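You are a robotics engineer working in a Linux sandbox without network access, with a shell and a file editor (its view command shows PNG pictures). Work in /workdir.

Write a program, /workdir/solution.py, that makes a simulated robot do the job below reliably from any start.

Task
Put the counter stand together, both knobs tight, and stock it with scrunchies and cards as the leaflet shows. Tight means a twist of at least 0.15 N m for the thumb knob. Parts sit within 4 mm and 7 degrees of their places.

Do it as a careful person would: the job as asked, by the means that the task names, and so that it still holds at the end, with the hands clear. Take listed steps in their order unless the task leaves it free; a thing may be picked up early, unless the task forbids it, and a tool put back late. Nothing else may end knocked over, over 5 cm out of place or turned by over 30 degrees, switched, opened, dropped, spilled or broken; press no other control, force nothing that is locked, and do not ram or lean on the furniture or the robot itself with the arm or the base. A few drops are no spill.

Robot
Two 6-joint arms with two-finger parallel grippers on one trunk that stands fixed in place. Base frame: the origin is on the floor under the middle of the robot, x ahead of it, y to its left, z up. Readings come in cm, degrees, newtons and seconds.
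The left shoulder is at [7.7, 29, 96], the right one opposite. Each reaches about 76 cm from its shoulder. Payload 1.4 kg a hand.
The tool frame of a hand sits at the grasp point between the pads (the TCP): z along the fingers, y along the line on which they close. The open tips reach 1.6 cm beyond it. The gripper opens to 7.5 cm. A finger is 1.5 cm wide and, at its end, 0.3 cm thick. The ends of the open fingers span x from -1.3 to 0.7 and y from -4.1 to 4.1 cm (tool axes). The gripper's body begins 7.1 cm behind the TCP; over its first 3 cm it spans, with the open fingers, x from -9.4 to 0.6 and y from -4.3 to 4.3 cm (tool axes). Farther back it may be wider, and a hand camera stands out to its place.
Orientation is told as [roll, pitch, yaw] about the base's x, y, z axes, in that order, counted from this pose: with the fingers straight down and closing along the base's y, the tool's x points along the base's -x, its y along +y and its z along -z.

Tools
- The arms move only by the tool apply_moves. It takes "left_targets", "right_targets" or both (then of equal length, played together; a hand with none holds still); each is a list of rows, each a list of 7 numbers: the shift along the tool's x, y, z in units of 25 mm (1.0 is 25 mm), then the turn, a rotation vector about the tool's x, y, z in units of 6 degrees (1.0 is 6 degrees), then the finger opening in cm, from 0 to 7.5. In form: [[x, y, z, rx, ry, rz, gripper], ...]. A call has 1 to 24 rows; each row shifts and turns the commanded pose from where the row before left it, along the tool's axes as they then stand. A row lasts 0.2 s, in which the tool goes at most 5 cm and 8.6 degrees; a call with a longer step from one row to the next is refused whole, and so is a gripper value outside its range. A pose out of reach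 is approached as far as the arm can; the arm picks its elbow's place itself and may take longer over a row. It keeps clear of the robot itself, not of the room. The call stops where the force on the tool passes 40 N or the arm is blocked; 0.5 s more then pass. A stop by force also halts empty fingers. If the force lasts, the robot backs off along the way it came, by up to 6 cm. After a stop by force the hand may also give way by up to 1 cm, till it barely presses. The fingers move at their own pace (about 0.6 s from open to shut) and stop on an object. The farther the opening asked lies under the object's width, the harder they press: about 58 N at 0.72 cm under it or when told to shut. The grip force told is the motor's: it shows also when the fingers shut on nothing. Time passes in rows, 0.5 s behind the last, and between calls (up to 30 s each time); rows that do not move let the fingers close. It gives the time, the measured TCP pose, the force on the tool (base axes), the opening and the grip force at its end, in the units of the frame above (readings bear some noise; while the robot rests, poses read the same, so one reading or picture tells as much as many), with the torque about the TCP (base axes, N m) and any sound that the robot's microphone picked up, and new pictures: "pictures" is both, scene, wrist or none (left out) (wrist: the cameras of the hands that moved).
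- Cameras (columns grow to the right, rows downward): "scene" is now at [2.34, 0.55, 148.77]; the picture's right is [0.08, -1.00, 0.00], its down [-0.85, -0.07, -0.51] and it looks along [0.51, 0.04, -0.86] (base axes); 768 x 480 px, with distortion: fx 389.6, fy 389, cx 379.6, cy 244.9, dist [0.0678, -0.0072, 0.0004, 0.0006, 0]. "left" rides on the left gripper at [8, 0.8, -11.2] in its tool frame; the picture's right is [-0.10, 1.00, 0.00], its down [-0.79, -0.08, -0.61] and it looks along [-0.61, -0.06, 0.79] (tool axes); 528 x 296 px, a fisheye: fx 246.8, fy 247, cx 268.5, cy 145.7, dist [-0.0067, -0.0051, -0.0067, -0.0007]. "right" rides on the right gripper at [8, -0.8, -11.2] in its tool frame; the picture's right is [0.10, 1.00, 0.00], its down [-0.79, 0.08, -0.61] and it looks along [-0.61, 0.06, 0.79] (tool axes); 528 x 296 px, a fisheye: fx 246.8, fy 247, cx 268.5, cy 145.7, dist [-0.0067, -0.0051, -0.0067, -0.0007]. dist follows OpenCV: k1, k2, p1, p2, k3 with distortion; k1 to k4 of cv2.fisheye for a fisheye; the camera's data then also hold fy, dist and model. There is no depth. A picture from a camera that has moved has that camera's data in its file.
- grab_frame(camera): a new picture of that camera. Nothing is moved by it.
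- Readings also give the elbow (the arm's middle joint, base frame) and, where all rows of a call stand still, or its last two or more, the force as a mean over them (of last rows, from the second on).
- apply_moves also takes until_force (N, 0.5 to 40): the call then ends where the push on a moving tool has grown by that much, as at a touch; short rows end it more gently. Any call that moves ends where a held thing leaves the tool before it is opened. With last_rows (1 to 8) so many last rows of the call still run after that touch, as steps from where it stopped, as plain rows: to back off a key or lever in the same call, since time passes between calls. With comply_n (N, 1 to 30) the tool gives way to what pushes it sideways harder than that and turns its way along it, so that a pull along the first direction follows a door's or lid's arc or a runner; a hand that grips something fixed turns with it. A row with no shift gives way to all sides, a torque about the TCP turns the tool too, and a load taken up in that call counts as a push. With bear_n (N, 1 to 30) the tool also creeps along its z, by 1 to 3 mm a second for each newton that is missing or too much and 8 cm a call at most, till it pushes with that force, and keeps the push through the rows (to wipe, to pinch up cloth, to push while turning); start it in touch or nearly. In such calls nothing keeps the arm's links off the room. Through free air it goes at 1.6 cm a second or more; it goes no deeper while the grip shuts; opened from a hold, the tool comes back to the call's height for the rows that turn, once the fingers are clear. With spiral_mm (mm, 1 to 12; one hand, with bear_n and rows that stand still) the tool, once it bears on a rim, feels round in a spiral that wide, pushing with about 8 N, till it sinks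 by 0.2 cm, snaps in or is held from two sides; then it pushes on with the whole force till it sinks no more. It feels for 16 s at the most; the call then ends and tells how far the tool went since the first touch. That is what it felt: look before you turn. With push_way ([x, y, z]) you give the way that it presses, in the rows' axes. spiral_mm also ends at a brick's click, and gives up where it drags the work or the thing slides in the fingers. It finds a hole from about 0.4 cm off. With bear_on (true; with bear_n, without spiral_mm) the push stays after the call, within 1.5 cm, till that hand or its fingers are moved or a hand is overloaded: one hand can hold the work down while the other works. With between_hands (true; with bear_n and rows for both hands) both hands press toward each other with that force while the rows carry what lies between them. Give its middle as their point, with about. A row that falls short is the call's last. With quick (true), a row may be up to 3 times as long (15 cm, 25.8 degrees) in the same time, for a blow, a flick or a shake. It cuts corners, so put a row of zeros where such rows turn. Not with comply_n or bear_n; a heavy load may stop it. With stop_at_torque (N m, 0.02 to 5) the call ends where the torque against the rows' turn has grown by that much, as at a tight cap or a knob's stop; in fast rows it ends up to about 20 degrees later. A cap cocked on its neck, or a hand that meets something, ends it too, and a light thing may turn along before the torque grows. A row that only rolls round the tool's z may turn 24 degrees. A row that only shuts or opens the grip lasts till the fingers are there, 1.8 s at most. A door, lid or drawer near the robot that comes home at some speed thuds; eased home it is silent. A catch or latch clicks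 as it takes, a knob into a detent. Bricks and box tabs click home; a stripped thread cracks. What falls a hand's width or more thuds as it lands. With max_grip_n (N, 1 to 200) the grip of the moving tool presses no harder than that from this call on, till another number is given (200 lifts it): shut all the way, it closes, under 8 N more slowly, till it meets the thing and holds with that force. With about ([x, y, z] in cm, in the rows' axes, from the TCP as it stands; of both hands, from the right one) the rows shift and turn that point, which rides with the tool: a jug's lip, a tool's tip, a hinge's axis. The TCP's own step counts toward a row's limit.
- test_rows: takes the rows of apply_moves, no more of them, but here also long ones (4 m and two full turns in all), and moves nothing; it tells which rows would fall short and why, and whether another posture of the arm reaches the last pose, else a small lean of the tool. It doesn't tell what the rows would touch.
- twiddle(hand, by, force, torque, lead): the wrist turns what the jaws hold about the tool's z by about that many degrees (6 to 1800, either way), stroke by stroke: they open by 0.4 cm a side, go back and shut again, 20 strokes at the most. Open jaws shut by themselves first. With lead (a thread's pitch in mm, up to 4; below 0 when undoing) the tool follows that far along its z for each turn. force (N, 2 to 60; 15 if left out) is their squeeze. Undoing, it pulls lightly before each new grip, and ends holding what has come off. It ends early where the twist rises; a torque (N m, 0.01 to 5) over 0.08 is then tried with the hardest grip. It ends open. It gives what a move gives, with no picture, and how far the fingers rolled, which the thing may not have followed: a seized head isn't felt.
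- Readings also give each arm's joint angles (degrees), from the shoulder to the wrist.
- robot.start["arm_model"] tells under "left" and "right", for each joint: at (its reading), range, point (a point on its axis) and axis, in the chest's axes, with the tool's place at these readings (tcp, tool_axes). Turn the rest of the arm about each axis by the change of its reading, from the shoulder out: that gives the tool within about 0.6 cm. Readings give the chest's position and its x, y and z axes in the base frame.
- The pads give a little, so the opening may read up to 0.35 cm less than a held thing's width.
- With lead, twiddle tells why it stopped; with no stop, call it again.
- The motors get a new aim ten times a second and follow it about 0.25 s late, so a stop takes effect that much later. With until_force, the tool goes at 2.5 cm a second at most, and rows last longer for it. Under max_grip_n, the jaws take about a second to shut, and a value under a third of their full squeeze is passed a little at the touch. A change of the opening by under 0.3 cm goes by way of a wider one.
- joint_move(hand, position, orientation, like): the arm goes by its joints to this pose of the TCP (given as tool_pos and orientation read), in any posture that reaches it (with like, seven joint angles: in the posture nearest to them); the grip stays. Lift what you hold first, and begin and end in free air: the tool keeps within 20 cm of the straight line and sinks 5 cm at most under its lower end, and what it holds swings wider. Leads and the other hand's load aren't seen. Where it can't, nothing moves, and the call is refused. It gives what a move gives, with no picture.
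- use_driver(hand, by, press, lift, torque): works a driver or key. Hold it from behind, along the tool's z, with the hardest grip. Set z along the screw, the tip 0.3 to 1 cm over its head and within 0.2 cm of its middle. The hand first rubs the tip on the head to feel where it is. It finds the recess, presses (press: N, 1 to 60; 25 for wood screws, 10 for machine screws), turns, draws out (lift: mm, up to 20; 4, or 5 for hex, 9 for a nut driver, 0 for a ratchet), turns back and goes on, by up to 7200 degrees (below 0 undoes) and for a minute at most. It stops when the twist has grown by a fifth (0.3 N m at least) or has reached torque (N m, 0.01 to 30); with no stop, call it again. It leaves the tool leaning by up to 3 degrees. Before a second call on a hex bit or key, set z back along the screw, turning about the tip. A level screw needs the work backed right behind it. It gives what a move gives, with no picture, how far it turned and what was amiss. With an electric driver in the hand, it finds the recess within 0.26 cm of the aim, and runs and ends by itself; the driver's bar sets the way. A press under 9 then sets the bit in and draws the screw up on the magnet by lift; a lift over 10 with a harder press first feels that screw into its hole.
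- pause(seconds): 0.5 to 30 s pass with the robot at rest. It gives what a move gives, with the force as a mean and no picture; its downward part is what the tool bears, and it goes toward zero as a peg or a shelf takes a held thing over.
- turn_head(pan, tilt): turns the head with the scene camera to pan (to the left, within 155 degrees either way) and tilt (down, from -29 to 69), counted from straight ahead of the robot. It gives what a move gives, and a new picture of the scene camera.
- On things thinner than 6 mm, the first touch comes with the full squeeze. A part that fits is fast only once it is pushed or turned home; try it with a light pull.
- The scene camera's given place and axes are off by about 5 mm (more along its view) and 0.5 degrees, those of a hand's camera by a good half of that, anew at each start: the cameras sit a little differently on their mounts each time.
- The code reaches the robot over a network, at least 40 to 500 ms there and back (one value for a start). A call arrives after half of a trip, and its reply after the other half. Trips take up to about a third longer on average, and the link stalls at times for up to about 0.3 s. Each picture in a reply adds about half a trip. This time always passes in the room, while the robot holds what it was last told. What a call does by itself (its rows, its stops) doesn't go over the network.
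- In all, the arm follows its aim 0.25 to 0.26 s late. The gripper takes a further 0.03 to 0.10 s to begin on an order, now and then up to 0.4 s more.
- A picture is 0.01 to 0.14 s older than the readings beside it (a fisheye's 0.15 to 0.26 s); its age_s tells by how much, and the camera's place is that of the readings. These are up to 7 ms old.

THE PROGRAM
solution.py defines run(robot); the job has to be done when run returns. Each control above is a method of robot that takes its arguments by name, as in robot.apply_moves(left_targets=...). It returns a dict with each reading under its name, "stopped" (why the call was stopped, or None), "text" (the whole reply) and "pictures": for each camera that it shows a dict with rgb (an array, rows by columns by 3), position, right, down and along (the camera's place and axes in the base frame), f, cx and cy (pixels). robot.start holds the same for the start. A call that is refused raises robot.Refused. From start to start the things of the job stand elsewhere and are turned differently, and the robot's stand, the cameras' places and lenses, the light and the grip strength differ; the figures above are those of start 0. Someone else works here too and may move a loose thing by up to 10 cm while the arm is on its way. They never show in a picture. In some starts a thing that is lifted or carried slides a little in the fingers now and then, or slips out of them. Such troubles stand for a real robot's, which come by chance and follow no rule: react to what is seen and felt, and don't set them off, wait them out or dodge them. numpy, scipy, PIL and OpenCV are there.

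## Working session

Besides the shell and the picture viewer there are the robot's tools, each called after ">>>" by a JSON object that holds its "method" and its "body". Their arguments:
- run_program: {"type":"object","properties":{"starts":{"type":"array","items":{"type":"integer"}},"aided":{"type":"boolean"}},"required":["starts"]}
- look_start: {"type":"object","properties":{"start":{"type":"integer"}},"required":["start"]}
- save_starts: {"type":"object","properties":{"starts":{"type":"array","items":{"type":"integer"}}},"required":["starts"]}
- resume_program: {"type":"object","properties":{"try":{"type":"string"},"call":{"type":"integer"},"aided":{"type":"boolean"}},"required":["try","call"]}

Start 0 reads:
t: 0.0
left_tool_pos: [30.07, 13.74, 96.52]
left_orientation: [0.1, 0.8, -0.3]
left_contact_force: [0.2, 1.2, -0.4]
left_ft_torque: [0.02, -0.01, -0.02]
left_gripper_width: 7.49
left_grip_force: 0.1
left_joint angles: [29.6, 13.0, 0.0, 93.6, 74.2, 89.7, 29.3]
left_elbow: [12.77, 26.01, 121.69]
right_tool_pos: [26.38, -46.27, 96.19]
right_orientation: [-0.4, 0.1, -0.3]
right_contact_force: [-0.4, 0.2, -0.7]
right_ft_torque: [-0.02, -0.06, -0.02]
right_gripper_width: 7.5
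right_grip_force: 0.0
right_joint angles: [-33.1, 5.4, 0.0, 103.1, 71.4, 90.4, -32.8]
right_elbow: [9.85, -32.61, 122.59]
chest position: [-0.01, -0.01, 96.0]
chest axes: [[1.0, -0.0004, 0.0], [0.0004, 1.0, 0.0], [0.0, 0.0, 1.0]]
head pan, tilt: [4.5, 59.0]
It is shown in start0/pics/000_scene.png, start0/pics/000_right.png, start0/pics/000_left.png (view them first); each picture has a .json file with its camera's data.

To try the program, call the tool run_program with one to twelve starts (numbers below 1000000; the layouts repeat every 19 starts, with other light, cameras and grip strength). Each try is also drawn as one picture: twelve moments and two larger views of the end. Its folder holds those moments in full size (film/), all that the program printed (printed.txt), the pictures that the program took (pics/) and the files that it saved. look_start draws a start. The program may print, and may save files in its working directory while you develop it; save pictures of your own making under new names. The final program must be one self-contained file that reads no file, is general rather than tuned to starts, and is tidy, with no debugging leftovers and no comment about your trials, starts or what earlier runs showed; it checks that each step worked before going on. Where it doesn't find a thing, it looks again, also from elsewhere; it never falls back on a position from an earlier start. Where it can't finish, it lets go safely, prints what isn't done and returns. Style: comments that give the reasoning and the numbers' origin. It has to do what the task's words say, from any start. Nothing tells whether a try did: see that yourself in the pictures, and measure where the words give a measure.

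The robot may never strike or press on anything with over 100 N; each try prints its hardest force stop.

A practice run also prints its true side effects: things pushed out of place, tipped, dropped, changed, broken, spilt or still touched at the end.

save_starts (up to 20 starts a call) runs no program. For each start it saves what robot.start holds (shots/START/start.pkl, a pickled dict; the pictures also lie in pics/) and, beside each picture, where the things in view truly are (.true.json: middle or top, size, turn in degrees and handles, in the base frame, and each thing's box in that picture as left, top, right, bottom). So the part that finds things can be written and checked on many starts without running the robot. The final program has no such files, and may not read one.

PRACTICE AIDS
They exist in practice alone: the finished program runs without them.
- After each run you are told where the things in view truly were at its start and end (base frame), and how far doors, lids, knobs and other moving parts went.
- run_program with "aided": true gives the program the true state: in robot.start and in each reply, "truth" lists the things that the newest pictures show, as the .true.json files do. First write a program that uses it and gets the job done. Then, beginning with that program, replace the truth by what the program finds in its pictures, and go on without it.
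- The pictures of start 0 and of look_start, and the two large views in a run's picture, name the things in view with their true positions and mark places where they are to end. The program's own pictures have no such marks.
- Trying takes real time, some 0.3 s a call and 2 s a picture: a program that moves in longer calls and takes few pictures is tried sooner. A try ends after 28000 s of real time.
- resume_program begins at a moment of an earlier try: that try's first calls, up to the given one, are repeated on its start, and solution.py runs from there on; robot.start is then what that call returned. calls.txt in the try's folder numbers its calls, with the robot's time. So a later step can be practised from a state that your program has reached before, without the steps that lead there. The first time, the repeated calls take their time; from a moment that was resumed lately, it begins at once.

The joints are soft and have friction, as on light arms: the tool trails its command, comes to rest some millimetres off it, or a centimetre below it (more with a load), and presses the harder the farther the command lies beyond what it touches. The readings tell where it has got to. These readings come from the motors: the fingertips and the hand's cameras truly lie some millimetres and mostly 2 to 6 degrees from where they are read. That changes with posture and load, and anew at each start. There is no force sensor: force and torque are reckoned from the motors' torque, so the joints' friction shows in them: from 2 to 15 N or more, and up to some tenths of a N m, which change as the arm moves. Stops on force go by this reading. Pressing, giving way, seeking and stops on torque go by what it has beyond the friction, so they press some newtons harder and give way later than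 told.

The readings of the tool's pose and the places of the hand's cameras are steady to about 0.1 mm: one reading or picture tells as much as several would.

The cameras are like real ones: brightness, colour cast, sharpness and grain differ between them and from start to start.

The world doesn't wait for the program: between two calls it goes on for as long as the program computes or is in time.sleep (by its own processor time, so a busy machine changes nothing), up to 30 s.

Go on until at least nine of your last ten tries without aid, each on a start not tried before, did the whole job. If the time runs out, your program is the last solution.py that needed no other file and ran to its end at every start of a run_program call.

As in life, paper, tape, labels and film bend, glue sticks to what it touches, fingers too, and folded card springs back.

```bash
cd /workdir; ls -laR . | head -50; cat start0/pics/*.json; nproc; free -g; python3 -c "import cv2, numpy, scipy; print(cv2.__version__, numpy.__version__, scipy.__version__)"
```

```text
.:
total 16
drwxr-xr-x  4 agent agent 4096 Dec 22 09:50 .
drwxr-xr-x 22 root  root  4096 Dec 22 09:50 ..
drwxr-xr-x  2 agent agent 4096 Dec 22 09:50 pics
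drwxr-xr-x  3 agent agent 4096 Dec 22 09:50 start0

./pics:
total 8
drwxr-xr-x 2 agent agent 4096 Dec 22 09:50 .
drwxr-xr-x 4 agent agent 4096 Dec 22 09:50 ..

./start0:
total 12
drwxr-xr-x 3 agent agent 4096 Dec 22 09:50 .
drwxr-xr-x 4 agent agent 4096 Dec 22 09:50 ..
drwxr-xr-x 2 agent agent 4096 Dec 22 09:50 pics

./start0/pics:
total 884
drwxr-xr-x 2 agent agent   4096 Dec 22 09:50 .
drwxr-xr-x 3 agent agent   4096 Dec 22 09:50 ..
-rw-r--r-- 1 agent agent    276 Jan  1  1970 000_left.json
-rw-r--r-- 1 agent agent 213083 Jan  1  1970 000_left.png
-rw-r--r-- 1 agent agent    275 Jan  1  1970 000_right.json
-rw-r--r-- 1 agent agent 208369 Jan  1  1970 000_right.png
-rw-r--r-- 1 agent agent    271 Jan  1  1970 000_scene.json
-rw-r--r-- 1 agent agent 455218 Jan  1  1970 000_scene.png
{"position": [22.25, 14.47, 107.76], "right": [0.1059, 0.9943, 0.0022], "down": [0.7943, -0.0858, 0.6015], "along": [0.5983, -0.0619, -0.7989], "f": 246.8, "cx": 268.5, "cy": 145.7, "fy": 247.0, "dist": [-0.0067, -0.0051, -0.0067, -0.0007], "model": "fisheye", "age_s": 0.169}{"position": [18.36, -46.96, 107.39], "right": [-0.0907, 0.9958, -0.0055], "down": [0.788, 0.0752, 0.611], "along": [0.6089, 0.0511, -0.7916], "f": 246.8, "cx": 268.5, "cy": 145.7, "fy": 247.0, "dist": [-0.0067, -0.0051, -0.0067, -0.0007], "model": "fisheye", "age_s": 0.257}{"position": [2.34, 0.55, 148.77], "right": [0.0778, -0.997, 0.0], "down": [-0.8546, -0.0667, -0.5149], "along": [0.5134, 0.0401, -0.8572], "f": 389.6, "cx": 379.6, "cy": 244.9, "fy": 389.0, "dist": [0.0678, -0.0072, 0.0004, 0.0006, 0], "model": "radial", "age_s": 0.048}2
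               total        used        free      shared  buff/cache   available
Mem:               3           0           3           0           0           3
Swap:              0           0           0
4.12.0 2.3.5 1.16.1
```

View /workdir/start0/pics/000_scene.png

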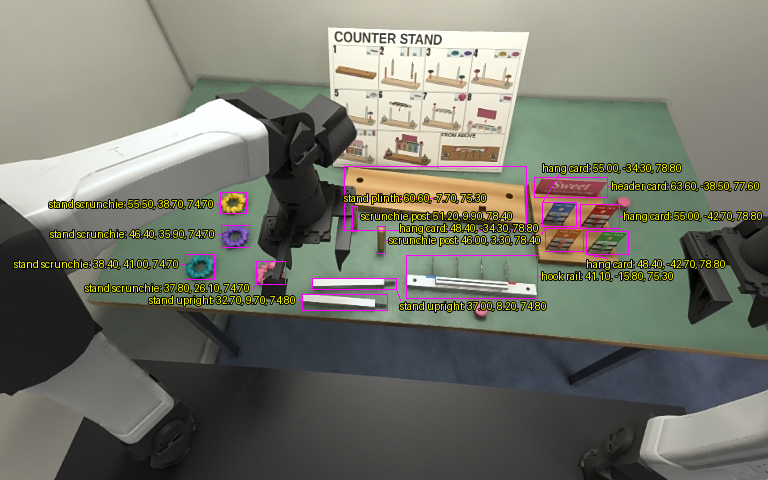

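View /workdir/start0/pics/000_right.png

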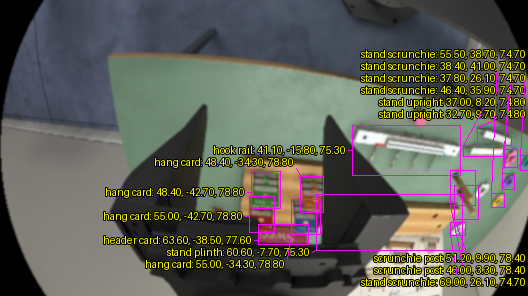

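View /workdir/start0/pics/000_left.png

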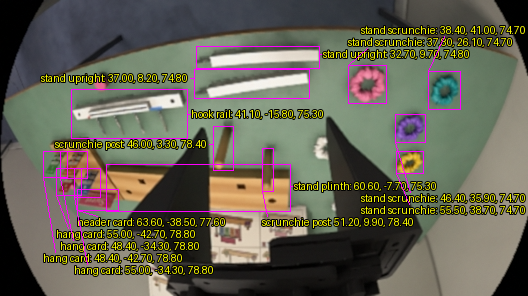

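>>> {"method": "save_starts", "body": {"starts": [0,1,2,3,4,5,6,7,8,9,10,11,12,13,14,15,16,17,18]}}

```text
shots/0: start.pkl, pics/000_scene.true.json, pics/000_right.true.json, pics/000_left.true.json
shots/1: start.pkl, pics/000_scene.true.json, pics/000_right.true.json, pics/000_left.true.json
shots/2: start.pkl, pics/000_scene.true.json, pics/000_right.true.json, pics/000_left.true.json
shots/3: start.pkl, pics/000_scene.true.json, pics/000_right.true.json, pics/000_left.true.json
shots/4: start.pkl, pics/000_scene.true.json, pics/000_right.true.json, pics/000_left.true.json
shots/5: start.pkl, pics/000_scene.true.json, pics/000_right.true.json, pics/000_left.true.json
shots/6: start.pkl, pics/000_scene.true.json, pics/000_right.true.json, pics/000_left.true.json
shots/7: start.pkl, pics/000_scene.true.json, pics/000_right.true.json, pics/000_left.true.json
shots/8: start.pkl, pics/000_scene.true.json, pics/000_right.true.json, pics/000_left.true.json
shots/9: start.pkl, pics/000_scene.true.json, pics/000_right.true.json, pics/000_left.true.json
shots/10: start.pkl, pics/000_scene.true.json, pics/000_right.true.json, pics/000_left.true.json
shots/11: start.pkl, pics/000_scene.true.json, pics/000_right.true.json, pics/000_left.true.json
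shots/12: start.pkl, pics/000_scene.true.json, pics/000_right.true.json, pics/000_left.true.json
shots/13: start.pkl, pics/000_scene.true.json, pics/000_right.true.json, pics/000_left.true.json
shots/14: start.pkl, pics/000_scene.true.json, pics/000_right.true.json, pics/000_left.true.json
shots/15: start.pkl, pics/000_scene.true.json, pics/000_right.true.json, pics/000_left.true.json
shots/16: start.pkl, pics/000_scene.true.json, pics/000_right.true.json, pics/000_left.true.json
shots/17: start.pkl, pics/000_scene.true.json, pics/000_right.true.json, pics/000_left.true.json
shots/18: start.pkl, pics/000_scene.true.json, pics/000_right.true.json, pics/000_left.true.json
```

```bash
cd /workdir; ls -R shots | head -40; cat shots/0/pics/*scene.true.json
```

```text
shots:
0
1
10
11
12
13
14
15
16
17
18
2
3
4
5
6
7
8
9

shots/0:
pics
start.pkl

shots/0/pics:
000_left.json
000_left.png
000_left.true.json
000_right.json
000_right.png
000_right.true.json
000_scene.json
000_scene.png
000_scene.true.json

shots/1:
pics
start.pkl

{"time_s": 0.0, "things": [{"name": "stand plinth", "centre": [60.6, -7.7, 75.3], "size": [42.0, 11.0, 2.6], "yaw": 87.0, "tilt": 0, "foot_top_z": [74.0, 76.6], "box": [344, 166, 526, 230]}, {"name": "stand upright", "centre": [32.7, 9.7, 74.8], "size": [1.6, 1.6, 17.2], "yaw": 90.0, "tilt": 90, "foot_top_z": [74.0, 75.6], "box": [302, 294, 387, 310]}, {"name": "scrunchie post", "centre": [51.2, 9.9, 78.4], "size": [1.6, 1.6, 8.8], "yaw": -93.0, "tilt": 0, "foot_top_z": [74.0, 82.8], "box": [352, 206, 357, 231]}, {"name": "stand upright", "centre": [37.0, 8.2, 74.8], "size": [1.6, 1.6, 17.2], "yaw": 96.0, "tilt": 90, "foot_top_z": [74.0, 75.6], "box": [312, 278, 396, 289]}, {"name": "scrunchie post", "centre": [46.0, 3.3, 78.4], "size": [1.6, 1.6, 8.8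], "yaw": -109.0, "tilt": 0, "foot_top_z": [74.0, 82.8], "box": [377, 226, 385, 253]}, {"name": "hook rail", "centre": [41.1, -15.8, 75.3], "size": [26.2, 7.8, 2.7], "yaw": 90.0, "tilt": 0, "foot_top_z": [74.0, 76.7], "box": [406, 255, 537, 298]}, {"name": "header card", "centre": [63.6, -38.5, 77.6], "size": [14.0, 0.2, 6.0], "yaw": -90.0, "tilt": 3, "foot_top_z": [74.6, 80.6], "box": [534, 177, 607, 197]}, {"name": "hang card", "centre": [55.0, -42.7, 78.8], "size": [4.4, 0.8, 8.5], "yaw": -90.0, "tilt": 3, "foot_top_z": [74.6, 83.1], "box": [580, 204, 619, 228]}, {"name": "hang card", "centre": [48.4, -34.3, 78.8], "size": [4.4, 0.8, 8.5], "yaw": -90.0, "tilt": 3, "foot_top_z": [74.6, 83.1], "box": [545, 228, 583, 251]}, {"name": "hang card", "centre": [48.4, -42.7, 78.8], "size": [4.4, 0.8, 8.5], "yaw": -90.0, "tilt": 3, "foot_top_z": [74.6, 83.1], "box": [586, 231, 628, 254]}, {"name": "hang card", "centre": [55.0, -34.3, 78.8], "size": [4.4, 0.8, 8.5], "yaw": -90.0, "tilt": 3, "foot_top_z": [74.6, 83.1], "box": [542, 202, 576, 226]}, {"name": "stand scrunchie", "centre": [46.4, 35.9, 74.7], "size": [5.9, 5.6, 1.4], "yaw": -6.0, "tilt": 0, "foot_top_z": [74.0, 75.4], "box": [221, 225, 249, 247]}, {"name": "stand scrunchie", "centre": [37.8, 26.1, 74.7], "size": [5.9, 5.6, 1.4], "yaw": 178.0, "tilt": 0, "foot_top_z": [74.0, 75.4], "box": [256, 261, 285, 284]}, {"name": "stand scrunchie", "centre": [69.0, 26.1, 74.7], "size": [5.9, 5.6, 1.4], "yaw": 18.0, "tilt": 0, "foot_top_z": [74.0, 75.4]}, {"name": "stand scrunchie", "centre": [38.4, 41.0, 74.7], "size": [5.9, 5.6, 1.4], "yaw": -4.0, "tilt": 0, "foot_top_z": [74.0, 75.4], "box": [185, 254, 214, 279]}, {"name": "stand scrunchie", "centre": [55.5, 38.7, 74.7], "size": [5.9, 5.6, 1.4], "yaw": 59.0, "tilt": 0, "foot_top_z":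 [74.0, 75.4], "box": [220, 192, 246, 213]}]}
```

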